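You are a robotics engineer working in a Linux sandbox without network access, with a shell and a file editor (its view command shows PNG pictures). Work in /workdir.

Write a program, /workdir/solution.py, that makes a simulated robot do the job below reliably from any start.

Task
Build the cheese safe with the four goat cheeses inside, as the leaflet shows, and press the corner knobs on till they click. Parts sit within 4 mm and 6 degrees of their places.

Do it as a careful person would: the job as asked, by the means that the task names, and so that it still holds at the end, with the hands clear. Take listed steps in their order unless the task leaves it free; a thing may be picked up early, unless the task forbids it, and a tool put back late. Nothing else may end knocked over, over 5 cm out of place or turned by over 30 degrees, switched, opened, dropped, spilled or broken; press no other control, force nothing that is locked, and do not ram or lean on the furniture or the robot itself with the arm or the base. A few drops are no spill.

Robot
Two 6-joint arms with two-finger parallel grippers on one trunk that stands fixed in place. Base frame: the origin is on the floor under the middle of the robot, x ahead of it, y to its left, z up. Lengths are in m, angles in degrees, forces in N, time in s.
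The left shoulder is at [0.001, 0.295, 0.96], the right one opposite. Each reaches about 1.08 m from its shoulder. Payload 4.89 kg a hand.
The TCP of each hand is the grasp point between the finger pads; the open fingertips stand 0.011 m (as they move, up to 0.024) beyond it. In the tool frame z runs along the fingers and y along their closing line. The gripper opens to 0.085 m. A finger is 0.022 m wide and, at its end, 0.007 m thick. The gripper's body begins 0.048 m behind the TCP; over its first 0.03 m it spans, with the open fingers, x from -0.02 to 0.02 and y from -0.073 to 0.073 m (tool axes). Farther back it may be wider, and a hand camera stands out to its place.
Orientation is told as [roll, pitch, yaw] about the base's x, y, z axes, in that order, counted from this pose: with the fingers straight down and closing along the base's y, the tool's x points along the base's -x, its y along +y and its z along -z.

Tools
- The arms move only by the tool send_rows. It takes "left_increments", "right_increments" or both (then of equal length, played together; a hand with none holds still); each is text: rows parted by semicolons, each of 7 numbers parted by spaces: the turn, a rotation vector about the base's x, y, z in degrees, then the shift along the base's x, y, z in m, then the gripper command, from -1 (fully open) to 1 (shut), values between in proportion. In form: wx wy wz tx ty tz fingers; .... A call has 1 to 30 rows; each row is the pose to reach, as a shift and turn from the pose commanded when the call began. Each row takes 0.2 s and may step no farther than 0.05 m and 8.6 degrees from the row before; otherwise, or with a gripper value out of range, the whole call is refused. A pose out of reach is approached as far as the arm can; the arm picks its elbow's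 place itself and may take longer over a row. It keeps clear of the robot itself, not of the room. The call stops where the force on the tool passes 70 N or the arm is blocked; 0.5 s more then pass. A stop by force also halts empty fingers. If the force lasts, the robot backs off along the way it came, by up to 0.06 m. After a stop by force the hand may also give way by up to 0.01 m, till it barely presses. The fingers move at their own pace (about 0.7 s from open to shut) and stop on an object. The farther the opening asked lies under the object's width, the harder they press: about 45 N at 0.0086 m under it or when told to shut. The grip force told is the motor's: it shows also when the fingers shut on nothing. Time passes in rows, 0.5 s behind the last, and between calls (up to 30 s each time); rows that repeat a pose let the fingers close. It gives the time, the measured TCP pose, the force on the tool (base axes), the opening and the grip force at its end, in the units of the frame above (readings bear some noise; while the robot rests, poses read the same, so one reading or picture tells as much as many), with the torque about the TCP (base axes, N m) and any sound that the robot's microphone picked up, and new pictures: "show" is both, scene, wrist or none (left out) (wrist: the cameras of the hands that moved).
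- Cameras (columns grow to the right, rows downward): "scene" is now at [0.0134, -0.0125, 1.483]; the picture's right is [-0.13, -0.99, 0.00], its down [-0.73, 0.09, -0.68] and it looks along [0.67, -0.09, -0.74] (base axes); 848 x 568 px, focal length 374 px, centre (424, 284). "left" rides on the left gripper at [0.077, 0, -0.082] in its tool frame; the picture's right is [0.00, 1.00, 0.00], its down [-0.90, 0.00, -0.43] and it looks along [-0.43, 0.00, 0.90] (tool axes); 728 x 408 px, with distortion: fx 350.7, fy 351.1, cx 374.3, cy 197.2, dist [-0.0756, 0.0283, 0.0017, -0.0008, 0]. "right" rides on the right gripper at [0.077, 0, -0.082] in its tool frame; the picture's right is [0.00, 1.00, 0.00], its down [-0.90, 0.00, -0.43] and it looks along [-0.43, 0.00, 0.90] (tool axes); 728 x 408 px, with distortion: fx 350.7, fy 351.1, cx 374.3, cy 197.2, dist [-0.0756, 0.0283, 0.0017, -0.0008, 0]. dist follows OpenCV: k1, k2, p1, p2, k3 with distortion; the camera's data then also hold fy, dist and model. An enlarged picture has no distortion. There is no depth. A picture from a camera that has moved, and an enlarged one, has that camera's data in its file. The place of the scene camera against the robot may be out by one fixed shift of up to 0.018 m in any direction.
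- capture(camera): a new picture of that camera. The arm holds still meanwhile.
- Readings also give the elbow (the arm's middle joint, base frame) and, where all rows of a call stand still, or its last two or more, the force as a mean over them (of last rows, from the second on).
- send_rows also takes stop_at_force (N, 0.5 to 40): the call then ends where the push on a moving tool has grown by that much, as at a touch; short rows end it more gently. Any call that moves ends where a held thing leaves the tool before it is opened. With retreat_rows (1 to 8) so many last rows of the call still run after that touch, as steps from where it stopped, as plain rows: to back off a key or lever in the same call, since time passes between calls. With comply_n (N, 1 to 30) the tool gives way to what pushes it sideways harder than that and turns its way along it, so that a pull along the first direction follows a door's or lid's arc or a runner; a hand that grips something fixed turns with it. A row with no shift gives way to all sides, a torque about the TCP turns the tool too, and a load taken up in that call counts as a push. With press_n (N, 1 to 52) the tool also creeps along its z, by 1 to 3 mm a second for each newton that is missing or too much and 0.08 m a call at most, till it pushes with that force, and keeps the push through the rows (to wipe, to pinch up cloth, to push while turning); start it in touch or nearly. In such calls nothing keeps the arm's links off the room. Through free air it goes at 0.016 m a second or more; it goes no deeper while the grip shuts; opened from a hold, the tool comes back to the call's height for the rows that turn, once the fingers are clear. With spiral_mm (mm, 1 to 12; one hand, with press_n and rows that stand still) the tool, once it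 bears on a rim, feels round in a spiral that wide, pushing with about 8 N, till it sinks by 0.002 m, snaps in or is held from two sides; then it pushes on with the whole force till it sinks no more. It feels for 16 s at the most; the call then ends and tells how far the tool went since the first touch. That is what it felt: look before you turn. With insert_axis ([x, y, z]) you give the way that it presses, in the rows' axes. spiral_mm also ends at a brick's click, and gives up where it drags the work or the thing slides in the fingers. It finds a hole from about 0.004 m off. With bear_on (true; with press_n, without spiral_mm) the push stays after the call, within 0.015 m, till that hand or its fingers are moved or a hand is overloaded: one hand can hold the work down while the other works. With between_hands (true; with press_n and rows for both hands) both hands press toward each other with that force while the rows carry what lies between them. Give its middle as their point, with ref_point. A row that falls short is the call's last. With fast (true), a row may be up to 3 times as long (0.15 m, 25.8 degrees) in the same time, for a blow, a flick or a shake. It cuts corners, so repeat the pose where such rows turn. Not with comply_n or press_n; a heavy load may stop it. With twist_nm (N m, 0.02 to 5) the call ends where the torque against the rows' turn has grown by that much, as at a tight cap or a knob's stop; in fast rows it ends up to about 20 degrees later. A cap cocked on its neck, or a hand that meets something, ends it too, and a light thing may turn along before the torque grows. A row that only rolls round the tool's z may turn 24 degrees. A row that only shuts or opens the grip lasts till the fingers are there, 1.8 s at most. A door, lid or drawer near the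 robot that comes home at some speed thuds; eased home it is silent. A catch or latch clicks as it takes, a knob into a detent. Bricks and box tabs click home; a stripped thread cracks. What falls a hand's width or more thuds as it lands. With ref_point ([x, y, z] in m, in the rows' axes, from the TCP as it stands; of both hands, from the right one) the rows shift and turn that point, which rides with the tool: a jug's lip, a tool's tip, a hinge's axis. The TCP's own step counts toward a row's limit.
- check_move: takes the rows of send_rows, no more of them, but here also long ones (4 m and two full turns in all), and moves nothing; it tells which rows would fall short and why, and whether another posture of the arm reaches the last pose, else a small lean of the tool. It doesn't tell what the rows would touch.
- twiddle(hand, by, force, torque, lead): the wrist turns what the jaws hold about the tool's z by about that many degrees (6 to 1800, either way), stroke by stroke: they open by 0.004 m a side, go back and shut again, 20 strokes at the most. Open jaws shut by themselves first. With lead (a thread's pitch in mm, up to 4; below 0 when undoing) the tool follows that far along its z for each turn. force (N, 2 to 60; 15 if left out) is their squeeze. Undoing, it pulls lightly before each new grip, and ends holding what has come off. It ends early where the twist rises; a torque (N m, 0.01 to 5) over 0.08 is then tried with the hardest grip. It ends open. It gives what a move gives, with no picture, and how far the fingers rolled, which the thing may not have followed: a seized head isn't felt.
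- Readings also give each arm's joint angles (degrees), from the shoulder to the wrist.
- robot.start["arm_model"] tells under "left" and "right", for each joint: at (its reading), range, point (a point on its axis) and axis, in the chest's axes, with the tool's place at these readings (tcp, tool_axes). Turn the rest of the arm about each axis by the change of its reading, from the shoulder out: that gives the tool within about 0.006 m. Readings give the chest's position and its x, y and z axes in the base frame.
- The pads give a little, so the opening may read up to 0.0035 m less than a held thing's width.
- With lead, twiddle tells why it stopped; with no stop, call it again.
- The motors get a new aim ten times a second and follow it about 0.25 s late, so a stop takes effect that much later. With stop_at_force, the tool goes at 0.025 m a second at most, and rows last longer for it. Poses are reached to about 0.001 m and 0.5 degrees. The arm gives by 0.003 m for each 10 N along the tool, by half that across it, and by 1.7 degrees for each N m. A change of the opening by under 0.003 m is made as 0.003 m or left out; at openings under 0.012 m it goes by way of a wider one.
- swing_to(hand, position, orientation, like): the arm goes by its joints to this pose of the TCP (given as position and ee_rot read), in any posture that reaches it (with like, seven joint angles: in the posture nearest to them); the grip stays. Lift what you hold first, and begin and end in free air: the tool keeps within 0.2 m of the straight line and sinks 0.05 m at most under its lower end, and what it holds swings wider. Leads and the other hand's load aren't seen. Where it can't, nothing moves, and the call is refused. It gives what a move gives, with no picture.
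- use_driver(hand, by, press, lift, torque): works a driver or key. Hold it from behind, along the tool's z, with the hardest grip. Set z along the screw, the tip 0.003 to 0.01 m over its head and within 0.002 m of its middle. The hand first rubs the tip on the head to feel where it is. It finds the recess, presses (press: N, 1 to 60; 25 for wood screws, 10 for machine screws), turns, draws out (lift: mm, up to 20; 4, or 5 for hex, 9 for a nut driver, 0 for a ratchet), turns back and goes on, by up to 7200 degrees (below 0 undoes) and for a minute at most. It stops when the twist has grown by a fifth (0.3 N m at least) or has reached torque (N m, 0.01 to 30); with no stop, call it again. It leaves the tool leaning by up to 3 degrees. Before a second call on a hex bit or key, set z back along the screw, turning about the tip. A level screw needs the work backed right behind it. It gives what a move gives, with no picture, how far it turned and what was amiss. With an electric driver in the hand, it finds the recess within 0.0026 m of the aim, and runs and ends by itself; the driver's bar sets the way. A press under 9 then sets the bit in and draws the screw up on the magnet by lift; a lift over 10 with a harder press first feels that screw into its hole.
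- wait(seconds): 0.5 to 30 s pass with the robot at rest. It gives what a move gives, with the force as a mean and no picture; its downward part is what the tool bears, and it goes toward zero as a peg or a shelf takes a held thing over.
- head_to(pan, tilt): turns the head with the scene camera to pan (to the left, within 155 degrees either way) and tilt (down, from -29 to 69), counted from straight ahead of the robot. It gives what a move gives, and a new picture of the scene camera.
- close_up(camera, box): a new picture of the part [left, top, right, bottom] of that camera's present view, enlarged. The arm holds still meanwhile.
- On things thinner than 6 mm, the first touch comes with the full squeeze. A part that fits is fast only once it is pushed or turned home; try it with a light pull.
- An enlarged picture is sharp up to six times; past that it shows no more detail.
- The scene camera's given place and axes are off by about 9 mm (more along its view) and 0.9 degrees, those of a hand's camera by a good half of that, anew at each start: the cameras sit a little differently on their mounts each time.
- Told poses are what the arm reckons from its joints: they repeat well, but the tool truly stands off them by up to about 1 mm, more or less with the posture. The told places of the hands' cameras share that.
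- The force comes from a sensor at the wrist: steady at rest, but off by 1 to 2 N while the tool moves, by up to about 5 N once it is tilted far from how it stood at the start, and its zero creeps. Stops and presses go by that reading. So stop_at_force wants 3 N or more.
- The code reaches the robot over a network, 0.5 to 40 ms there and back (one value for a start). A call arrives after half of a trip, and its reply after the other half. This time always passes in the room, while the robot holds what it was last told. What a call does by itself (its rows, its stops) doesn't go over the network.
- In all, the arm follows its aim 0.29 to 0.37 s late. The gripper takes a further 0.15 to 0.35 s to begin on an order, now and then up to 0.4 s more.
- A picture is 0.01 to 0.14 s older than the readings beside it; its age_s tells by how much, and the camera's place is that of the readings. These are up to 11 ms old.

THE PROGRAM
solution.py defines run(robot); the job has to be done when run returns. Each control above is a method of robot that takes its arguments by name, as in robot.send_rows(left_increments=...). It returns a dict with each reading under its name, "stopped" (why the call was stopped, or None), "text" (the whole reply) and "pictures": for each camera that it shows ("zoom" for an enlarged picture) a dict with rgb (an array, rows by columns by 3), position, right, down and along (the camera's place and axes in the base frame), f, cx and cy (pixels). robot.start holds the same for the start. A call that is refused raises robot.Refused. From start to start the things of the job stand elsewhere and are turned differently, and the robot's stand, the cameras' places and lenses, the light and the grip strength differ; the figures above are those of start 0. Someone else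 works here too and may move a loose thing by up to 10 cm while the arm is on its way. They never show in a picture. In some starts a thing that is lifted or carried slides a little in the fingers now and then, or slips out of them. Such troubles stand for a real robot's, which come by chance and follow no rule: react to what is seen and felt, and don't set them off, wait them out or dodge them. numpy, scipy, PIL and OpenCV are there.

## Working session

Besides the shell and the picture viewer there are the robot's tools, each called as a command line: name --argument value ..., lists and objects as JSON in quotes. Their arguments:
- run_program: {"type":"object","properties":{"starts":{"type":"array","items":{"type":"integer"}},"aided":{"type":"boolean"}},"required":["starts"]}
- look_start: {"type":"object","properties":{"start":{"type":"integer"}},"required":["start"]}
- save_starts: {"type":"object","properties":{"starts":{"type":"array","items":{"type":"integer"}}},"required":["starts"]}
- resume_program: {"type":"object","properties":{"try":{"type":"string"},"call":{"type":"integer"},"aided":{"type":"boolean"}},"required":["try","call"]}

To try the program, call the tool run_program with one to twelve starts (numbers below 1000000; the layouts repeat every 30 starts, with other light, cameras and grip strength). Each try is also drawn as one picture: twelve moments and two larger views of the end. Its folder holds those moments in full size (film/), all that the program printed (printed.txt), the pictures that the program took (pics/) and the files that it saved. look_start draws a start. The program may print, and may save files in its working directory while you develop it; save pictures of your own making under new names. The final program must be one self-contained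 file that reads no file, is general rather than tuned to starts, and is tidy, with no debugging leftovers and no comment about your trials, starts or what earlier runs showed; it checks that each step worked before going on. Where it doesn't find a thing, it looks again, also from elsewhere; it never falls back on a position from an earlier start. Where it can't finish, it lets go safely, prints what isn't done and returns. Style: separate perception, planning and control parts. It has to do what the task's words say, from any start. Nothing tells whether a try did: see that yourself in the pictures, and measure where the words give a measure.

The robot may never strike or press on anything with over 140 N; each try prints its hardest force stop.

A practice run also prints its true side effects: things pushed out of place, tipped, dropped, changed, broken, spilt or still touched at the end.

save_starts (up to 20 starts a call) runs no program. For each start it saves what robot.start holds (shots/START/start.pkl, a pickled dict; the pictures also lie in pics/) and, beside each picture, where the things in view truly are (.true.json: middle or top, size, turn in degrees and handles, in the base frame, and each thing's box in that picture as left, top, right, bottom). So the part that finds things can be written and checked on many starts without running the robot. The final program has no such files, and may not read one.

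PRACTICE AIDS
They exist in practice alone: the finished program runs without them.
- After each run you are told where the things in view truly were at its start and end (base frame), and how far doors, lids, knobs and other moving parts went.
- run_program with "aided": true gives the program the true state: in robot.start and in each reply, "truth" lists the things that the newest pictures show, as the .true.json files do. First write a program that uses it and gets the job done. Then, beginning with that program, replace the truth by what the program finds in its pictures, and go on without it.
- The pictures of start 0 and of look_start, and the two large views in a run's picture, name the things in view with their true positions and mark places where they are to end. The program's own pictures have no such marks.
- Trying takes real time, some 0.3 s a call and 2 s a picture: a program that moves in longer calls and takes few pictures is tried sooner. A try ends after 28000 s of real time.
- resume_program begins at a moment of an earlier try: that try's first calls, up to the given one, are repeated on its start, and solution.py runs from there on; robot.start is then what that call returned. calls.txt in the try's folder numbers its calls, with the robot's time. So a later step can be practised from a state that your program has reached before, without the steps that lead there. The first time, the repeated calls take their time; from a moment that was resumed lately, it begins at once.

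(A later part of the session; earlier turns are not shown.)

run_program --starts '[418,419,420,421,422,423,424,425,426,427,428,429]'

```text
start 418: the program ran to its end; ended at 410 s after 186 calls; force stops 0; side effects: none; picture: runs/027_start418/film.png
truly, at the start (base frame, m): cheese safe floor middle [0.815, -0.26, 0.757], turned -44.0 degrees; drying rack middle [0.674, 0.025, 0.776], turned -44.0 degrees; goat cheese middle [0.849, -0.44, 0.753], turned -44.0 degrees; goat cheese middle [0.906, -0.496, 0.753], turned -44.0 degrees; goat cheese middle [0.963, -0.552, 0.753], turned -44.0 degrees; goat cheese middle [1.02, -0.608, 0.753], turned -44.0 degrees; grooved post middle [0.894, -0.387, 0.82], turned -44.0 degrees; grooved post middle [0.933, -0.425, 0.82], turned -44.0 degrees; grooved post middle [0.936, -0.344, 0.82], turned -44.0 degrees; grooved post middle [0.975, -0.382, 0.82], turned -44.0 degrees; gauze panel middle [0.473, -0.012, 0.801], turned 46.0 degrees; gauze panel middle [0.513, -0.051, 0.801], turned 46.0 degrees; gauze panel middle [0.553, -0.09, 0.801], turned 46.0 degrees; front panel middle [0.597, -0.133, 0.801], turned 46.0 degrees; safe roof middle [1.093, -0.463, 0.762], turned -44.0 degrees; corner knob middle [0.6, -0.201, 0.753], turned -44.0 degrees
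truly, at the end (base frame, m): cheese safe floor middle [0.815, -0.26, 0.757], turned -44.0 degrees; drying rack middle [0.815, -0.261, 0.806], turned -44.0 degrees; goat cheese middle [0.814, -0.214, 0.794], turned -45.0 degrees; goat cheese middle [0.815, -0.307, 0.794], turned -28.0 degrees; goat cheese middle [0.862, -0.26, 0.794], turned -28.0 degrees; goat cheese middle [0.769, -0.261, 0.794], turned -28.0 degrees; grooved post middle [0.921, -0.259, 0.831], turned 136.0 degrees; grooved post middle [0.814, -0.154, 0.831], turned -134.0 degrees; grooved post middle [0.816, -0.366, 0.831], turned 46.0 degrees; grooved post middle [0.709, -0.261, 0.831], turned -45.0 degrees; gauze panel middle [0.869, -0.313, 0.831], turned 45.0 degrees; gauze panel middle [0.761, -0.208, 0.831], turned 46.0 degrees; gauze panel middle [0.868, -0.207, 0.831], turned -45.0 degrees; front panel middle [0.759, -0.318, 0.831], turned -44.0 degrees; safe roof middle [0.815, -0.26, 0.91], turned -44.0 degrees; corner knob middle [0.816, -0.366, 0.912], turned -44.0 degrees
The cheese safe is built.

start 419: the program ran to its end; ended at 414 s after 187 calls; force stops 0; side effects: none; picture: runs/027_start419/film.png
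truly, at the start (base frame, m): cheese safe floor middle [0.829, -0.287, 0.757], turned -46.0 degrees; drying rack middle [0.697, 0.002, 0.776], turned -46.0 degrees; goat cheese middle [0.857, -0.468, 0.753], turned -46.0 degrees; goat cheese middle [0.913, -0.525, 0.753], turned -46.0 degrees; goat cheese middle [0.968, -0.583, 0.753], turned -46.0 degrees; goat cheese middle [1.023, -0.641, 0.753], turned -46.0 degrees; grooved post middle [0.904, -0.416, 0.82], turned -46.0 degrees; grooved post middle [0.942, -0.455, 0.82], turned -46.0 degrees; grooved post middle [0.947, -0.374, 0.82], turned -46.0 degrees; grooved post middle [0.985, -0.414, 0.82], turned -46.0 degrees; gauze panel middle [0.495, -0.028, 0.801], turned 44.0 degrees; gauze panel middle [0.533, -0.069, 0.801], turned 44.0 degrees; gauze panel middle [0.572, -0.109, 0.801], turned 44.0 degrees; front panel middle [0.614, -0.153, 0.801], turned 44.0 degrees; safe roof middle [1.1, -0.497, 0.762], turned -46.0 degrees; corner knob middle [0.616, -0.221, 0.753], turned -46.0 degrees
truly, at the end (base frame, m): cheese safe floor middle [0.829, -0.287, 0.757], turned -46.0 degrees; drying rack middle [0.829, -0.287, 0.806], turned -46.0 degrees; goat cheese middle [0.83, -0.24, 0.794], turned -31.0 degrees; goat cheese middle [0.828, -0.334, 0.794], turned -30.0 degrees; goat cheese middle [0.875, -0.288, 0.794], turned -46.0 degrees; goat cheese middle [0.783, -0.286, 0.794], turned -45.0 degrees; grooved post middle [0.935, -0.289, 0.831], turned 134.0 degrees; grooved post middle [0.723, -0.284, 0.831], turned -46.0 degrees; grooved post middle [0.827, -0.393, 0.831], turned 44.0 degrees; grooved post middle [0.831, -0.181, 0.831], turned -136.0 degrees; gauze panel middle [0.777, -0.232,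 0.831], turned 44.0 degrees; gauze panel middle [0.883, -0.235, 0.831], turned 134.0 degrees; gauze panel middle [0.881, -0.34, 0.831], turned 44.0 degrees; front panel middle [0.771, -0.342, 0.831], turned -46.0 degrees; safe roof middle [0.829, -0.287, 0.91], turned -46.0 degrees; corner knob middle [0.827, -0.392, 0.912], turned -46.0 degrees
The cheese safe is built.

start 420: the program ran to its end; ended at 609 s after 291 calls; force stops 0; side effects: none; picture: runs/027_start420/film.png
truly, at the start (base frame, m): cheese safe floor middle [0.829, -0.267, 0.757], turned -45.0 degrees; drying rack middle [0.691, 0.019, 0.776], turned -45.0 degrees; goat cheese middle [0.861, -0.448, 0.753], turned -45.0 degrees; goat cheese middle [0.917, -0.504, 0.753], turned -45.0 degrees; goat cheese middle [0.974, -0.561, 0.753], turned -45.0 degrees; goat cheese middle [1.03, -0.617, 0.753], turned -45.0 degrees; grooved post middle [0.906, -0.395, 0.82], turned -45.0 degrees; grooved post middle [0.945, -0.433, 0.82], turned -45.0 degrees; grooved post middle [0.949, -0.352, 0.82], turned -45.0 degrees; grooved post middle [0.988, -0.391, 0.82], turned -45.0 degrees; gauze panel middle [0.489, -0.016, 0.801], turned 45.0 degrees; gauze panel middle [0.529, -0.055, 0.801], turned 45.0 degrees; gauze panel middle [0.569, -0.095, 0.801], turned 45.0 degrees; front panel middle [0.612, -0.138, 0.801], turned 45.0 degrees; safe roof middle [1.105, -0.472, 0.762], turned -45.0 degrees; corner knob middle [0.614, -0.206, 0.753], turned -45.0 degrees
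truly, at the end (base frame, m): cheese safe floor middle [0.829, -0.267, 0.757], turned -45.0 degrees; drying rack middle [0.829, -0.266, 0.806], turned -45.0 degrees; goat cheese middle [0.828, -0.314, 0.794], turned -46.0 degrees; goat cheese middle [0.829, -0.221, 0.794], turned -45.0 degrees; goat cheese middle [0.782, -0.267, 0.794], turned -87.0 degrees; goat cheese middle [0.875, -0.267, 0.794], turned -46.0 degrees; grooved post middle [0.829, -0.161, 0.831], turned -135.0 degrees; grooved post middle [0.723, -0.267, 0.831], turned -45.0 degrees; grooved post middle [0.829, -0.373, 0.831], turned 45.0 degrees; grooved post middle [0.935, -0.267, 0.832], turned 135.0 degrees; gauze panel middle [0.776, -0.214, 0.831], turned 45.0 degrees; gauze panel middle [0.882, -0.32, 0.831], turned 45.0 degrees; gauze panel middle [0.882, -0.214, 0.831], turned 135.0 degrees; front panel middle [0.773, -0.324, 0.831], turned -45.0 degrees; safe roof middle [0.829, -0.267, 0.91], turned -45.0 degrees; corner knob middle [0.723, -0.267, 0.912], turned -47.0 degrees
Trying again: the cheese has slipped out of the fingers.
Trying again: the post has slipped out of the fingers.
The cheese safe is built.

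start 421: the program ran to its end; ended at 432 s after 198 calls; force stops 0; side effects: none; picture: runs/027_start421/film.png
truly, at the start (base frame, m): cheese safe floor middle [0.805, -0.263, 0.757], turned -44.0 degrees; drying rack middle [0.662, 0.021, 0.776], turned -44.0 degrees; goat cheese middle [0.841, -0.443, 0.753], turned -44.0 degrees; goat cheese middle [0.898, -0.498, 0.753], turned -44.0 degrees; goat cheese middle [0.956, -0.554, 0.753], turned -44.0 degrees; goat cheese middle [1.014, -0.609, 0.753], turned -44.0 degrees; grooved post middle [0.886, -0.389, 0.82], turned -44.0 degrees; grooved post middle [0.925, -0.427, 0.82], turned -44.0 degrees; grooved post middle [0.927, -0.345, 0.82], turned -44.0 degrees; grooved post middle [0.967, -0.384, 0.82], turned -44.0 degrees; gauze panel middle [0.461, -0.018, 0.801], turned 46.0 degrees; gauze panel middle [0.502, -0.057, 0.801], turned 46.0 degrees; gauze panel middle [0.542, -0.095, 0.801], turned 46.0 degrees; front panel middle [0.586, -0.138, 0.801], turned 46.0 degrees; safe roof middle [1.085, -0.463, 0.762], turned -44.0 degrees; corner knob middle [0.59, -0.205, 0.753], turned -44.0 degrees
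truly, at the end (base frame, m): cheese safe floor middle [0.805, -0.263, 0.757], turned -44.0 degrees; drying rack middle [0.806, -0.262, 0.806], turned -44.0 degrees; goat cheese middle [0.807, -0.309, 0.794], turned -45.0 degrees; goat cheese middle [0.804, -0.216, 0.794], turned -44.0 degrees; goat cheese middle [0.852, -0.262, 0.794], turned -44.0 degrees; goat cheese middle [0.758, -0.263, 0.794], turned -43.0 degrees; grooved post middle [0.912, -0.261, 0.832], turned 136.0 degrees; grooved post middle [0.699, -0.265, 0.832], turned -44.0 degrees; grooved post middle [0.808, -0.369, 0.831], turned 46.0 degrees; grooved post middle [0.803, -0.157, 0.831], turned -134.0 degrees; gauze panel middle [0.858, -0.209, 0.831], turned -44.0 degrees; gauze panel middle [0.859, -0.315, 0.831], turned 46.0 degrees; gauze panel middle [0.751, -0.211, 0.831], turned 46.0 degrees; front panel middle [0.75, -0.321, 0.831], turned -44.0 degrees; safe roof middle [0.805, -0.263, 0.91], turned -44.0 degrees; corner knob middle [0.699, -0.265, 0.912], turned -47.0 degrees
The cheese safe is built.

start 422: the program ran to its end; ended at 489 s after 231 calls; force stops 0; side effects: none; picture: runs/027_start422/film.png
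truly, at the start (base frame, m): cheese safe floor middle [0.819, -0.287, 0.757], turned -45.0 degrees; drying rack middle [0.683, 0.0, 0.776], turned -45.0 degrees; goat cheese middle [0.85, -0.468, 0.753], turned -45.0 degrees; goat cheese middle [0.906, -0.525, 0.753], turned -45.0 degrees; goat cheese middle [0.962, -0.582, 0.753], turned -45.0 degrees; goat cheese middle [1.019, -0.639, 0.753], turned -45.0 degrees; grooved post middle [0.896, -0.415, 0.82], turned -45.0 degrees; grooved post middle [0.935, -0.454, 0.82], turned -45.0 degrees; grooved post middle [0.939, -0.373, 0.82], turned -45.0 degrees; grooved post middle [0.978, -0.412, 0.82], turned -45.0 degrees; gauze panel middle [0.482, -0.033, 0.801], turned 45.0 degrees; gauze panel middle [0.521, -0.073, 0.801], turned 45.0 degrees; gauze panel middle [0.56, -0.113, 0.801], turned 45.0 degrees; front panel middle [0.603, -0.157, 0.801], turned 45.0 degrees; safe roof middle [1.094, -0.494, 0.762], turned -45.0 degrees; corner knob middle [0.606, -0.224, 0.753], turned -45.0 degrees
truly, at the end (base frame, m): cheese safe floor middle [0.819, -0.287, 0.757], turned -45.0 degrees; drying rack middle [0.82, -0.287, 0.806], turned -45.0 degrees; goat cheese middle [0.82, -0.334, 0.794], turned -46.0 degrees; goat cheese middle [0.82, -0.241, 0.794], turned -45.0 degrees; goat cheese middle [0.866, -0.288, 0.794], turned -46.0 degrees; goat cheese middle [0.772, -0.287, 0.794], turned -44.0 degrees; grooved post middle [0.713, -0.287, 0.831], turned -46.0 degrees; grooved post middle [0.819, -0.393, 0.831], turned 45.0 degrees; grooved post middle [0.82, -0.181, 0.831], turned -135.0 degrees; gauze panel middle [0.872, -0.235, 0.831], turned -45.0 degrees; gauze panel middle [0.766, -0.234, 0.831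], turned 45.0 degrees; gauze panel middle [0.872, -0.34, 0.831], turned 45.0 degrees; front panel middle [0.762, -0.344, 0.831], turned -45.0 degrees; safe roof middle [0.819, -0.287, 0.91], turned -45.0 degrees; corner knob middle [0.818, -0.393, 0.912], turned -45.0 degrees; corner knob middle [0.82, -0.181, 0.912], turned -47.0 degrees
Trying again: the gauze panel has slipped out of the fingers.
Trying again: the roof has slipped out of the fingers.
The cheese safe is built.

start 423: the program ran to its end; ended at 533 s after 249 calls; force stops 0; side effects: none; picture: runs/027_start423/film.png
truly, at the start (base frame, m): cheese safe floor middle [0.808, -0.26, 0.757], turned -44.0 degrees; drying rack middle [0.667, 0.025, 0.776], turned -44.0 degrees; goat cheese middle [0.842, -0.44, 0.753], turned -44.0 degrees; goat cheese middle [0.899, -0.496, 0.753], turned -44.0 degrees; goat cheese middle [0.956, -0.552, 0.753], turned -44.0 degrees; goat cheese middle [1.014, -0.608, 0.753], turned -44.0 degrees; grooved post middle [0.887, -0.386, 0.82], turned -44.0 degrees; grooved post middle [0.927, -0.425, 0.82], turned -44.0 degrees; grooved post middle [0.929, -0.343, 0.82], turned -44.0 degrees; grooved post middle [0.969, -0.382, 0.82], turned -44.0 degrees; gauze panel middle [0.466, -0.012, 0.801], turned 46.0 degrees; gauze panel middle [0.506, -0.051, 0.801], turned 46.0 degrees; gauze panel middle [0.546, -0.091, 0.801], turned 46.0 degrees; front panel middle [0.589, -0.133, 0.801], turned 46.0 degrees; safe roof middle [1.086, -0.462, 0.762], turned -44.0 degrees; corner knob middle [0.593, -0.201, 0.753], turned -44.0 degrees
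truly, at the end (base frame, m): cheese safe floor middle [0.808, -0.26, 0.757], turned -44.0 degrees; drying rack middle [0.808, -0.26, 0.806], turned -44.0 degrees; goat cheese middle [0.809, -0.306, 0.794], turned -48.0 degrees; goat cheese middle [0.807, -0.213, 0.794], turned -36.0 degrees; goat cheese middle [0.855, -0.259, 0.794], turned -44.0 degrees; goat cheese middle [0.762, -0.261, 0.794], turned -27.0 degrees; grooved post middle [0.914, -0.259, 0.831], turned 135.0 degrees; grooved post middle [0.702, -0.261, 0.831], turned -45.0 degrees; grooved post middle [0.81, -0.366, 0.831], turned 46.0 degrees; grooved post middle [0.807, -0.154, 0.831], turned -134.0 degrees; gauze panel middle [0.861, -0.206, 0.831], turned -44.0 degrees; gauze panel middle [0.755, -0.207, 0.831], turned 46.0 degrees; gauze panel middle [0.862, -0.312, 0.831], turned 46.0 degrees; front panel middle [0.753, -0.317, 0.831], turned -44.0 degrees; safe roof middle [0.808, -0.261, 0.91], turned -44.0 degrees; corner knob middle [0.81, -0.366, 0.912], turned -44.0 degrees
Trying again: the cheese has slipped out of the fingers.
Trying again: the knob has slipped out of the fingers.
The cheese safe is built.

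start 424: the program ran to its end; ended at 432 s after 199 calls; force stops 0; side effects: none; picture: runs/027_start424/film.png
truly, at the start (base frame, m): cheese safe floor middle [0.831, -0.281, 0.757], turned -45.0 degrees; drying rack middle [0.693, 0.005, 0.776], turned -45.0 degrees; goat cheese middle [0.863, -0.461, 0.753], turned -45.0 degrees; goat cheese middle [0.919, -0.518, 0.753], turned -45.0 degrees; goat cheese middle [0.976, -0.574, 0.753], turned -45.0 degrees; goat cheese middle [1.033, -0.631, 0.753], turned -45.0 degrees; grooved post middle [0.909, -0.408, 0.82], turned -45.0 degrees; grooved post middle [0.948, -0.447, 0.82], turned -45.0 degrees; grooved post middle [0.951, -0.366, 0.82], turned -45.0 degrees; grooved post middle [0.99, -0.404, 0.82], turned -45.0 degrees; gauze panel middle [0.491, -0.029, 0.801], turned 45.0 degrees; gauze panel middle [0.531, -0.069, 0.801], turned 45.0 degrees; gauze panel middle [0.57, -0.108, 0.801], turned 45.0 degrees; front panel middle [0.614, -0.152, 0.801], turned 45.0 degrees; safe roof middle [1.107, -0.486, 0.762], turned -45.0 degrees; corner knob middle [0.616, -0.219, 0.753], turned -45.0 degrees
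truly, at the end (base frame, m): cheese safe floor middle [0.831, -0.281, 0.757], turned -45.0 degrees; drying rack middle [0.831, -0.281, 0.806], turned -45.0 degrees; goat cheese middle [0.831, -0.235, 0.794], turned -46.0 degrees; goat cheese middle [0.831, -0.328, 0.794], turned -29.0 degrees; goat cheese middle [0.877, -0.281, 0.794], turned -45.0 degrees; goat cheese middle [0.785, -0.281, 0.794], turned -44.0 degrees; grooved post middle [0.831, -0.175, 0.831], turned -135.0 degrees; grooved post middle [0.831, -0.387, 0.831], turned 45.0 degrees; grooved post middle [0.725, -0.281, 0.831], turned -45.0 degrees; gauze panel middle [0.884, -0.227, 0.831], turned 135.0 degrees; gauze panel middle [0.884, -0.334, 0.831], turned 45.0 degrees; gauze panel middle [0.778, -0.227, 0.831], turned 45.0 degrees; front panel middle [0.774, -0.338, 0.831], turned -45.0 degrees; safe roof middle [0.831, -0.281, 0.91], turned -45.0 degrees; corner knob middle [0.831, -0.387, 0.912], turned -47.0 degrees; corner knob middle [0.937, -0.281, 0.912], turned -43.0 degrees
The cheese safe is built.

start 425: the program ran to its end; ended at 449 s after 203 calls; force stops 0; side effects: none; picture: runs/027_start425/film.png
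truly, at the start (base frame, m): cheese safe floor middle [0.812, -0.265, 0.757], turned -44.0 degrees; drying rack middle [0.671, 0.02, 0.776], turned -44.0 degrees; goat cheese middle [0.847, -0.445, 0.753], turned -44.0 degrees; goat cheese middle [0.904, -0.501, 0.753], turned -44.0 degrees; goat cheese middle [0.961, -0.556, 0.753], turned -44.0 degrees; goat cheese middle [1.019, -0.612, 0.753], turned -44.0 degrees; grooved post middle [0.892, -0.391, 0.82], turned -44.0 degrees; grooved post middle [0.931, -0.43, 0.82], turned -44.0 degrees; grooved post middle [0.934, -0.348, 0.82], turned -44.0 degrees; grooved post middle [0.973, -0.387, 0.82], turned -44.0 degrees; gauze panel middle [0.47, -0.018, 0.801], turned 46.0 degrees; gauze panel middle [0.51, -0.057, 0.801], turned 46.0 degrees; gauze panel middle [0.55, -0.096, 0.801], turned 46.0 degrees; front panel middle [0.594, -0.138, 0.801], turned 46.0 degrees; safe roof middle [1.091, -0.466, 0.762], turned -44.0 degrees; corner knob middle [0.597, -0.206, 0.753], turned -44.0 degrees
truly, at the end (base frame, m): cheese safe floor middle [0.812, -0.265, 0.757], turned -44.0 degrees; drying rack middle [0.813, -0.264, 0.806], turned -44.0 degrees; goat cheese middle [0.814, -0.312, 0.794], turned -28.0 degrees; goat cheese middle [0.812, -0.219, 0.794], turned -50.0 degrees; goat cheese middle [0.859, -0.264, 0.794], turned -27.0 degrees; goat cheese middle [0.766, -0.266, 0.794], turned -26.0 degrees; grooved post middle [0.918, -0.263, 0.831], turned 135.0 degrees; grooved post middle [0.811, -0.159, 0.831], turned -134.0 degrees; grooved post middle [0.706, -0.266, 0.831], turned -45.0 degrees; grooved post middle [0.814, -0.371, 0.831], turned 46.0 degrees; gauze panel middle [0.865, -0.211, 0.831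], turned -44.0 degrees; gauze panel middle [0.866, -0.317, 0.831], turned 46.0 degrees; gauze panel middle [0.759, -0.212, 0.831], turned 46.0 degrees; front panel middle [0.757, -0.323, 0.831], turned -44.0 degrees; safe roof middle [0.813, -0.265, 0.91], turned -44.0 degrees; corner knob middle [0.814, -0.371, 0.912], turned -44.0 degrees
Trying again: the rack didn't stay in its place.
The cheese safe is built.

start 426: the program ran to its end; ended at 431 s after 198 calls; force stops 0; side effects: none; picture: runs/027_start426/film.png
truly, at the start (base frame, m): cheese safe floor middle [0.814, -0.261, 0.757], turned -46.0 degrees; drying rack middle [0.678, 0.026, 0.776], turned -46.0 degrees; goat cheese middle [0.844, -0.442, 0.753], turned -46.0 degrees; goat cheese middle [0.9, -0.499, 0.753], turned -46.0 degrees; goat cheese middle [0.956, -0.556, 0.753], turned -46.0 degrees; goat cheese middle [1.012, -0.613, 0.753], turned -46.0 degrees; grooved post middle [0.89, -0.389, 0.82], turned -46.0 degrees; grooved post middle [0.929, -0.429, 0.82], turned -46.0 degrees; grooved post middle [0.933, -0.347, 0.82], turned -46.0 degrees; grooved post middle [0.971, -0.387, 0.82], turned -46.0 degrees; gauze panel middle [0.477, -0.006, 0.801], turned 44.0 degrees; gauze panel middle [0.516, -0.046, 0.801], turned 44.0 degrees; gauze panel middle [0.555, -0.086, 0.801], turned 44.0 degrees; front panel middle [0.598, -0.13, 0.801], turned 44.0 degrees; safe roof middle [1.087, -0.469, 0.762], turned -46.0 degrees; corner knob middle [0.6, -0.198, 0.753], turned -46.0 degrees
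truly, at the end (base frame, m): cheese safe floor middle [0.814, -0.261, 0.757], turned -46.0 degrees; drying rack middle [0.814, -0.261, 0.806], turned -46.0 degrees; goat cheese middle [0.814, -0.215, 0.794], turned -29.0 degrees; goat cheese middle [0.813, -0.308, 0.794], turned -29.0 degrees; goat cheese middle [0.767, -0.261, 0.794], turned -41.0 degrees; grooved post middle [0.92, -0.262, 0.832], turned 134.0 degrees; grooved post middle [0.815, -0.155, 0.831], turned -136.0 degrees; grooved post middle [0.813, -0.368, 0.831], turned 44.0 degrees; grooved post middle [0.707, -0.26, 0.832], turned -45.0 degrees; gauze panel middle [0.866, -0.314, 0.831], turned 45.0 degrees; gauze panel middle [0.761, -0.208, 0.831], turned 44.0 degrees; gauze panel middle [0.867, -0.209, 0.831], turned 135.0 degrees; front panel middle [0.757, -0.318, 0.831], turned -46.0 degrees; safe roof middle [0.814, -0.262, 0.91], turned -46.0 degrees; corner knob middle [0.707, -0.26, 0.912], turned -47.0 degrees; corner knob middle [0.92, -0.262, 0.912], turned -15.0 degrees
The cheese safe is built.

start 427: the program ran to its end; ended at 783 s after 389 calls; force stops 0; side effects: cheese cage panel1 on the floor; picture: runs/027_start427/film.png
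truly, at the start (base frame, m): cheese safe floor middle [0.805, -0.268, 0.757], turned -44.0 degrees; drying rack middle [0.664, 0.016, 0.776], turned -44.0 degrees; goat cheese middle [0.84, -0.448, 0.753], turned -44.0 degrees; goat cheese middle [0.897, -0.504, 0.753], turned -44.0 degrees; goat cheese middle [0.954, -0.56, 0.753], turned -44.0 degrees; goat cheese middle [1.011, -0.616, 0.753], turned -44.0 degrees; grooved post middle [0.885, -0.395, 0.82], turned -44.0 degrees; grooved post middle [0.924, -0.433, 0.82], turned -44.0 degrees; grooved post middle [0.927, -0.352, 0.82], turned -44.0 degrees; grooved post middle [0.966, -0.39, 0.82], turned -44.0 degrees; gauze panel middle [0.463, -0.021, 0.801], turned 46.0 degrees; gauze panel middle [0.503, -0.06, 0.801], turned 46.0 degrees; gauze panel middle [0.543, -0.099, 0.801], turned 46.0 degrees; front panel middle [0.587, -0.142, 0.801], turned 46.0 degrees; safe roof middle [1.084, -0.47, 0.762], turned -44.0 degrees; corner knob middle [0.59, -0.21, 0.753], turned -44.0 degrees
truly, at the end (base frame, m): cheese safe floor middle [0.805, -0.268, 0.757], turned -44.0 degrees; drying rack middle [0.806, -0.267, 0.806], turned -44.0 degrees; goat cheese middle [0.759, -0.269, 0.794], turned -41.0 degrees; goat cheese middle [0.805, -0.316, 0.794], turned -28.0 degrees; goat cheese middle [0.805, -0.222, 0.794], turned -41.0 degrees; goat cheese middle [0.851, -0.268, 0.794], turned -44.0 degrees; grooved post middle [0.912, -0.267, 0.831], turned 135.0 degrees; grooved post middle [0.699, -0.27, 0.831], turned -44.0 degrees; grooved post middle [0.807, -0.374, 0.831], turned 47.0 degrees; grooved post middle [0.804, -0.162, 0.831], turned -134.0 degrees; gauze panel middle [0.859, -0.32, 0.831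], turned 46.0 degrees; gauze panel middle [-0.059, -0.652, 0.059], turned -133.0 degrees; gauze panel middle [0.751, -0.216, 0.831], turned 46.0 degrees; front panel middle [0.587, -0.142, 0.801], turned 46.0 degrees; safe roof middle [1.084, -0.47, 0.762], turned -44.0 degrees; corner knob middle [0.59, -0.21, 0.753], turned -44.0 degrees
Trying again: the cheese has slipped out of the fingers.
Trying again: the gauze panel doesn't go in.
Trying again: the gauze panel doesn't go in.
Trying again: a gauze panel isn't to be found.
Trying again: a gauze panel isn't to be found.
Trying again: a gauze panel isn't to be found.
Stopped because a gauze panel isn't to be found.
Not in place: 1 x gauze panel, 1 x front panel, 1 x roof, 4 x knob.

start 428: the program ran to its end; ended at 460 s after 220 calls; force stops 0; side effects: none; picture: runs/027_start428/film.png
truly, at the start (base frame, m): cheese safe floor middle [0.817, -0.27, 0.757], turned -46.0 degrees; drying rack middle [0.684, 0.019, 0.776], turned -46.0 degrees; goat cheese middle [0.846, -0.451, 0.753], turned -46.0 degrees; goat cheese middle [0.902, -0.508, 0.753], turned -46.0 degrees; goat cheese middle [0.957, -0.566, 0.753], turned -46.0 degrees; goat cheese middle [1.013, -0.623, 0.753], turned -46.0 degrees; grooved post middle [0.893, -0.398, 0.82], turned -46.0 degrees; grooved post middle [0.931, -0.438, 0.82], turned -46.0 degrees; grooved post middle [0.936, -0.357, 0.82], turned -46.0 degrees; grooved post middle [0.974, -0.396, 0.82], turned -46.0 degrees; gauze panel middle [0.482, -0.013, 0.801], turned 44.0 degrees; gauze panel middle [0.521, -0.053, 0.801], turned 44.0 degrees; gauze panel middle [0.56, -0.093, 0.801], turned 44.0 degrees; front panel middle [0.602, -0.137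, 0.801], turned 44.0 degrees; safe roof middle [1.089, -0.479, 0.762], turned -46.0 degrees; corner knob middle [0.604, -0.205, 0.753], turned -46.0 degrees
truly, at the end (base frame, m): cheese safe floor middle [0.817, -0.27, 0.757], turned -46.0 degrees; drying rack middle [0.817, -0.27, 0.806], turned -46.0 degrees; goat cheese middle [0.818, -0.224, 0.794], turned -28.0 degrees; goat cheese middle [0.817, -0.317, 0.794], turned -30.0 degrees; goat cheese middle [0.864, -0.27, 0.794], turned -46.0 degrees; goat cheese middle [0.77, -0.269, 0.794], turned -50.0 degrees; grooved post middle [0.923, -0.272, 0.831], turned 134.0 degrees; grooved post middle [0.816, -0.376, 0.831], turned 45.0 degrees; grooved post middle [0.819, -0.164, 0.831], turned -136.0 degrees; grooved post middle [0.711, -0.268, 0.831], turned -46.0 degrees; gauze panel middle [0.871, -0.217, 0.831], turned -46.0 degrees; gauze panel middle [0.764, -0.216, 0.831], turned 44.0 degrees; gauze panel middle [0.869, -0.324, 0.831], turned 44.0 degrees; front panel middle [0.76, -0.326, 0.831], turned -46.0 degrees; safe roof middle [0.817, -0.27, 0.91], turned -46.0 degrees; corner knob middle [0.711, -0.268, 0.912], turned -61.0 degrees
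Trying again: the rack has slipped out of the fingers.
The cheese safe is built.

start 429: the program ran to its end; ended at 499 s after 222 calls; force stops 0; side effects: none; picture: runs/027_start429/film.png
truly, at the start (base frame, m): cheese safe floor middle [0.823, -0.269, 0.757], turned -46.0 degrees; drying rack middle [0.688, 0.019, 0.776], turned -46.0 degrees; goat cheese middle [0.853, -0.45, 0.753], turned -46.0 degrees; goat cheese middle [0.909, -0.507, 0.753], turned -46.0 degrees; goat cheese middle [0.965, -0.564, 0.753], turned -46.0 degrees; goat cheese middle [1.021, -0.621, 0.753], turned -46.0 degrees; grooved post middle [0.899, -0.397, 0.82], turned -46.0 degrees; grooved post middle [0.938, -0.436, 0.82], turned -46.0 degrees; grooved post middle [0.942, -0.355, 0.82], turned -46.0 degrees; grooved post middle [0.981, -0.394, 0.82], turned -46.0 degrees; gauze panel middle [0.486, -0.014, 0.801], turned 44.0 degrees; gauze panel middle [0.526, -0.054, 0.801], turned 44.0 degrees; gauze panel middle [0.565, -0.094, 0.801], turned 44.0 degrees; front panel middle [0.607, -0.137, 0.801], turned 44.0 degrees; safe roof middle [1.097, -0.477, 0.762], turned -46.0 degrees; corner knob middle [0.61, -0.205, 0.753], turned -46.0 degrees
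truly, at the end (base frame, m): cheese safe floor middle [0.823, -0.269, 0.757], turned -46.0 degrees; drying rack middle [0.824, -0.268, 0.806], turned -46.0 degrees; goat cheese middle [0.824, -0.222, 0.794], turned -45.0 degrees; goat cheese middle [0.822, -0.315, 0.794], turned -29.0 degrees; goat cheese middle [0.87, -0.27, 0.794], turned -46.0 degrees; goat cheese middle [0.776, -0.268, 0.794], turned -44.0 degrees; grooved post middle [0.929, -0.27, 0.831], turned 134.0 degrees; grooved post middle [0.824, -0.163, 0.831], turned -136.0 degrees; grooved post middle [0.717, -0.268, 0.831], turned -46.0 degrees; grooved post middle [0.822, -0.375, 0.831], turned 44.0 degrees; gauze panel middle [0.771, -0.215, 0.831], turned 44.0 degrees; gauze panel middle [0.876, -0.322, 0.831], turned 44.0 degrees; gauze panel middle [0.877, -0.216, 0.831], turned 134.0 degrees; front panel middle [0.766, -0.325, 0.831], turned -46.0 degrees; safe roof middle [0.824, -0.269, 0.91], turned -45.0 degrees; corner knob middle [0.822, -0.375, 0.912], turned -46.0 degrees
Trying again: the gauze panel doesn't go in.
The cheese safe is built.
```

View /workdir/runs/027_start427/film.png

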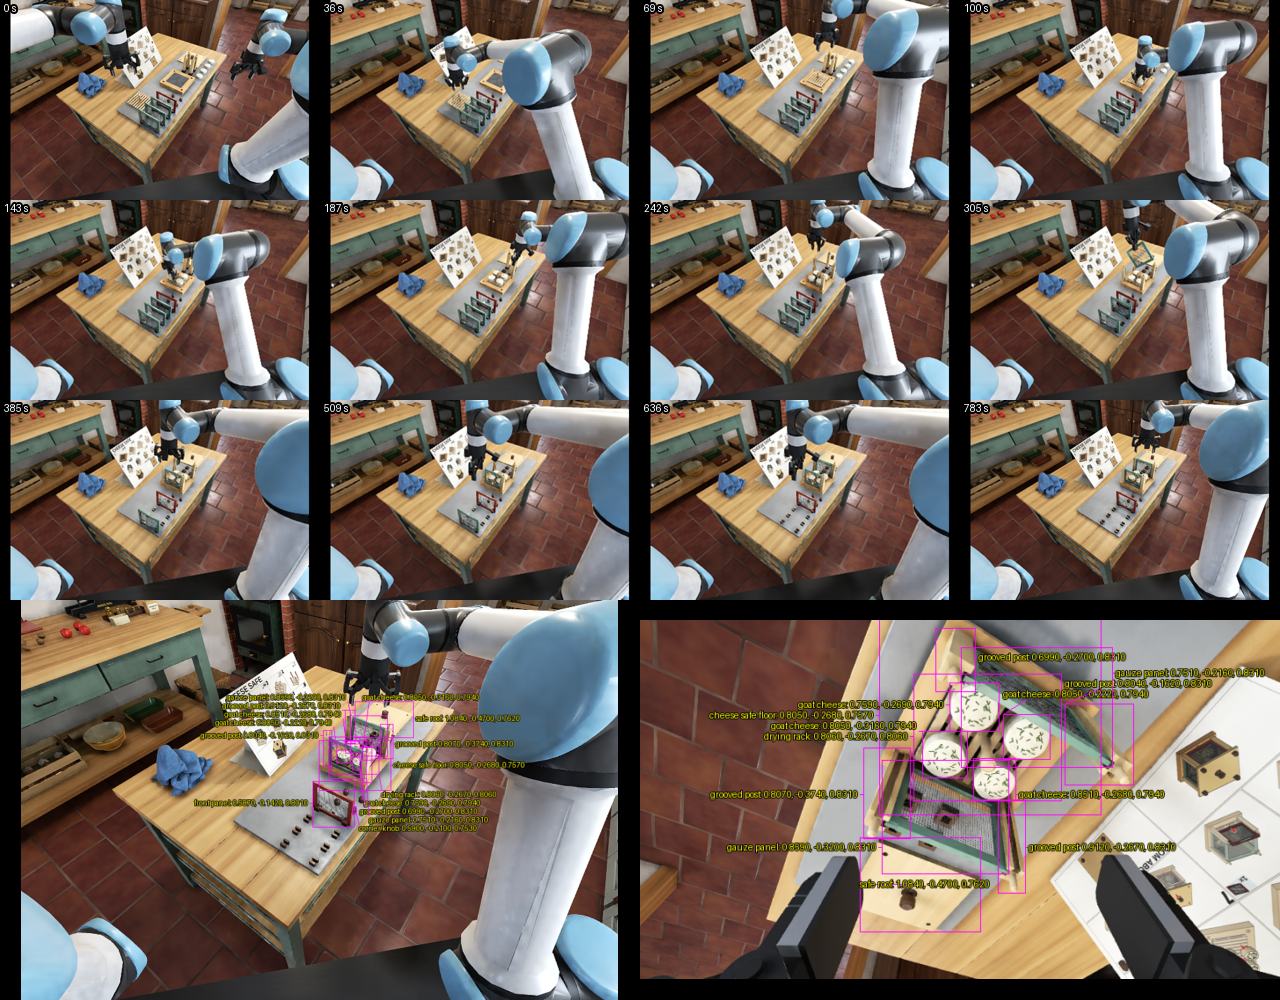

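```bash
cd /workdir; ls runs/027_start427; ls runs/027_start427/pics | wc -l; sed -n 1,3p runs/027_start427/calls.txt | cut -c1-400; wc runs/027_start427/calls.txt; cat dev/harness.py; cat dev/build.py; cat dev/replay.py
```

```text
calls.txt
film
film.png
pics
printed.txt
solution.py
322
1 3.1 s send_rows
2 3.2 s capture
3 7.0 s send_rows
 389 1556 8079 runs/027_start427/calls.txt


# ---- development harness ----
import pickle as _pk, time as _time, traceback as _tb, base64 as _b64, zlib as _zl
np.set_printoptions(precision=4,suppress=True,linewidth=250)
_KINDS={k.name:k for k in (FLOOR,*LEAFLET_STEPS)}
_NAMES={'rack':'drying rack','cheese':'goat cheese','post':'grooved post','gauze panel':'gauze panel','front panel':'front panel','roof':'safe roof','knob':'corner knob','floor':'cheese safe floor'}
class _S: n=0; log=None; truth=[]; verbose=False; notes=[]; t=0; quiet=False; cpu=0
def _log(*a,show=False):
    s=' '.join(str(x) for x in a)
    if _S.log: _S.log.write(s+'\n'); _S.log.flush()
    if (show or _S.verbose) and not _S.quiet: print(s)
def _d(a,b):
    r,v=difference(a,b); R=a[:3,:3].T
    return '(%.1f %.1f %.1f mm; %.1f %.1f %.1f)'%(*(1000*R@v),*(R@r))
def _true(name,pose,kind=None):
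    k=_KINDS[name]; c=apply(pose,k.height/2*Z)
    T=[t for t in _S.truth if t['name']==_NAMES[name]]
    if not T: return ''
    t=min(T,key=lambda t:np.linalg.norm(c-t['centre']))
    e=1000*pose[:3,:3].T@(c-t['centre'])
    return 'err(%.1f %.1f %.1f; yaw %.1f tilt %s)'%(*e,(yaw_of(pose)-t['yaw']+180)%360-180,t['tilt'])
def _state(b):
    w=b.world
    return dict(mount=b.arm.mount,opening=b.arm.opening,strength=b.arm.strength,board=(w.board.pose,w.board.xs,w.board.ys),floor=w.floor,built=[(k.name,s) for k,s in w.built],
                loose=[(p.kind.name,p.pose) for p in w.loose if not p.views],stands=[(p.kind.name,p.pose) for p in w.stands],kin=b.planner.kinematics.__dict__,kin2=b.planner.helper.kinematics.__dict__,
                last=w.last_seen,dropped=b.dropped,proud=w.proud)
def _pack(p): return {getattr(k,'name',k):np.uint8(np.round(np.log(c/1e-7+1)*16)) for k,c in p.chances.items()}
def _restore(b,s):
    b.arm.mount=s['mount']; b.arm.opening=s['opening']; b.arm.strength=s.get('strength',45)
    w=b.world=World(Area(*s['board'])); w.floor=s['floor']; ks=[Kinematics.__new__(Kinematics) for _ in range(2)]
    ks[0].__dict__.update(s['kin']); ks[1].__dict__.update(s['kin2']); b.planner=Rescue(*ks,w)
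    w.built=[(_KINDS[k],i) for k,i in s['built']]; w.loose=[Part(_KINDS[k],p) for k,p in s['loose']]; w.stands=[Part(_KINDS[k],p) for k,p in s['stands']]
    w.last_seen=s['last']; b.dropped=s['dropped']; w.proud=s['proud']
    if 'palette' in s: w.palette=Palette.__new__(Palette); w.palette.chances={_KINDS.get(k,k):np.float32((np.exp(c/16)-1)*1e-7) for k,c in s['palette'].items()}
def _where(kind,pose,w):
    m=kind.shape.middle(pose); T=[t for t in _S.truth if t['name']==_NAMES[kind.name]]; s='uvh %s tilt %.0f yaw %.0f'%(apply(inverse(w.floor),m).round(4),tilt_of(pose),yaw_of(inverse(w.floor)@pose))
    if T:
        t=min(T,key=lambda t:np.linalg.norm(m-t['centre'])); s+=' err %s true tilt %s'%((1000*(m-t['centre'])).round(1),t['tilt'])
    return s
def note(tag,*a):
    _S.notes.append((_S.n,tag,*a))
    if tag=='checkpoint':
        if _S.rec: _pk.dump(('checkpoint',_S.n,_state(a[0])),_S.rec); _S.rec.flush()
        _log('== call',_S.n,'t %.0f cpu %.0f'%(_S.t,_time.process_time()),'built',len(a[0].world.built))
    elif tag=='mount': _log('mount',_d(np.eye(4),a[0]),'q %.2f'%a[1].quality,'floor',a[1].pose[:3,3],_true('floor',a[1].pose),show=True)
    elif tag=='surveyed':
        w=a[0]
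        if _S.rec: _pk.dump(('palette',-1,_pack(w.palette)),_S.rec)
        _log('found',{k.name[:5]:len(w.loose_parts(k)) for k in LEAFLET_STEPS},show=True)
        for p in w.loose: _log('  ',p.kind.name,(inverse(w.floor)@p.pose)[:3,3],round(yaw_of(inverse(w.floor)@p.pose),1),_true(p.kind.name,p.pose))
    elif tag=='loose': _log(' loose',a[0],'q %.2f/%.0f'%(a[1].quality,a[1].length),_d(a[2],a[1].pose),_true(a[0],a[1].pose))
    elif tag=='placed': _log(' placed',a[0],a[3],'q %.2f/%.0f'%(a[1].quality,a[1].length),_d(a[2],a[1].pose),_true(a[0],a[2]))
    elif tag=='held':
        job,held,tool,w=a; name=job.kind.name
        _log(' held',name,'q %.2f/%.0f'%(held.quality,held.length),'vs grip',_d(tool@inverse(job.grip),held.pose),_true(name,held.pose))
    elif tag=='safe':
        safe,job,tool=a
        _log(' safe q %.2f/%.0f'%(safe.quality,safe.length),_true('floor',safe.pose),'part vs seat',_d(safe.pose@job.seat,tool@inverse(job.grip)))
    elif tag=='route': pass
    elif tag=='suspects':
        for fit in a[0]: _log(' suspect',a[1].name,'q %.2f/%.0f'%(fit.quality,fit.length),_where(a[1],fit.pose,a[2]))
    elif tag=='fallen':
        part,rough,fit,w=a; _log(' fallen',part.kind.name,'rough %.2f q %.2f'%(rough.quality,fit.quality),fit.shown.round(),'moved',_d(part.pose,fit.pose),_where(part.kind,fit.pose,w))
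    elif tag=='catch': _log(' catch',a[0].kind.name,'cost %.0f lean %.0f slant %s'%(a[1],lean_of(a[2]),_d(np.eye(4),a[0].slant)),'grip',a[0].grip[:3,3],'tilt %.0f'%lean_of(a[0].grip))
    elif tag=='missed': _log(' MISSED',a[0].kind.name,a[1][:3,3],show=True)
    elif tag=='mishap': _log(' MISHAP',a[0])
    else: _log(' ',tag,*[round(float(x),4) if isinstance(x,(float,np.floating)) else x for x in a],show=False)
_S.rec=None
class _Recorder:
    def __init__(s,robot):
        s._r=robot; s.start=robot.start; s.Refused=robot.Refused; s._save('start',{},robot.start)
    def _save(s,name,kw,r):
        if r.get('truth'): _S.truth=r['truth']
        _S.t=r.get('t',_S.t)
        if _S.rec:
            q=dict(r); q['pictures']={c:{**p,'rgb':cv2.imencode('.png',np.ascontiguousarray(p['rgb']),[cv2.IMWRITE_PNG_COMPRESSION,1])[1]} for c,p in (r.get('pictures') or {}).items()}
            _pk.dump((name,kw,q),_S.rec); _S.rec.flush()
        if 'right_position' in r and name!='start':
            ex=[l for l in r['text'].split('\n') if not l.startswith(('left_','right_','chest','head','t:','right joints','left joints','stopped'))]
            h='left' if 'left_increments' in kw else 'right'; rows=kw.get(h+'_increments','').split(';')
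            _log('   #%d %.1f %s %s%d'%(_S.n,r['t'],name,'L' if h=='left' else 'n',len(rows)),{k:v for k,v in kw.items() if 'incr' not in k} or '',r[h+'_position'],r[h+'_ee_rot'],'F',r[h+'_ft_force'],'M',r[h+'_moment'],'w',r[h+'_gripper_width'],r[h+'_gripper_force'],(r['stopped'] or '')[:90],ex or '')
        elif name!='start': _log('   #%d %s'%(_S.n,name))
    def __getattr__(s,name):
        def call(**kw):
            _S.n+=1
            r=getattr(s._r,name)(**kw); s._save(name,kw,r); return r
        return call
_run=run
def run(robot):
    _S.log=open('log.txt','w'); _S.rec=open('rec.pkl','wb')
    if _RESUME:
        state=_pk.loads(_zl.decompress(_b64.b64decode(_RESUME)))
        def survey(b):
            _restore(b,state)
            if 'palette' in state: _pk.dump(('palette',-1,state['palette']),_S.rec)
        Builder.survey=survey
    try: _run(_Recorder(robot))
    except Exception: _log(_tb.format_exc(),show=True)
    except BaseException as e: _log('practice stop',type(e).__name__,show=True)
    _log('end: calls',_S.n,'t',_S.t,'cpu %.0f'%_time.process_time(),show=True)
"""python dev/build.py final | dev [--resume TRY CALL] [--patch file]"""
import glob,sys,re,pickle,base64,zlib
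src=''.join(open(f).read().strip('\n')+('\n\n' if '00_' in f else '\n\n\n') for f in sorted(glob.glob('/workdir/src/*.py'))).rstrip('\n')+'\n'
a=sys.argv[1:]
if a[0]=='final':
    src=''.join(l for l in src.splitlines(True) if not re.match(r'\s*note\(',l))
else:
    res=''
    if '--resume' in a:
        i=a.index('--resume'); f=open(f'/workdir/runs/{a[i+1]}/rec.pkl','rb'); st=pal=None
        while True:
            try: e=pickle.load(f)
            except EOFError: break
            if e[0]=='checkpoint' and e[1]==int(a[i+2]): st=e[2]
            if e[0]=='palette': pal=e[2]
        st['palette']=pal
        res=base64.b64encode(zlib.compress(pickle.dumps(st))).decode(); assert st
    src+=open('/workdir/dev/harness.py').read()+f'\n_RESUME={res!r}\n'
    if '--patch' in a: src+=open(a[a.index('--patch')+1]).read()
compile(src,'solution.py','exec'); open('/workdir/solution.py','w').write(src); print(len(src.splitlines()),'lines')
exec(open('/workdir/dev/data.py').read())
_h=open('/workdir/dev/harness.py').read(); exec(_h[:_h.index('class _Recorder')]); _S.verbose=True
class _B: pass
def restore(run,call):
    R,c=records(run); b=_B(); b.arm=_B(); _restore(b,{**c[call],'palette':c[-1]})
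    def views(*ns):
        vs=[recview(R,n,b.arm.mount) for n in ns]; _S.truth=sum([v.truth or [] for v in vs],[]); return vs
    return b,views,R
```

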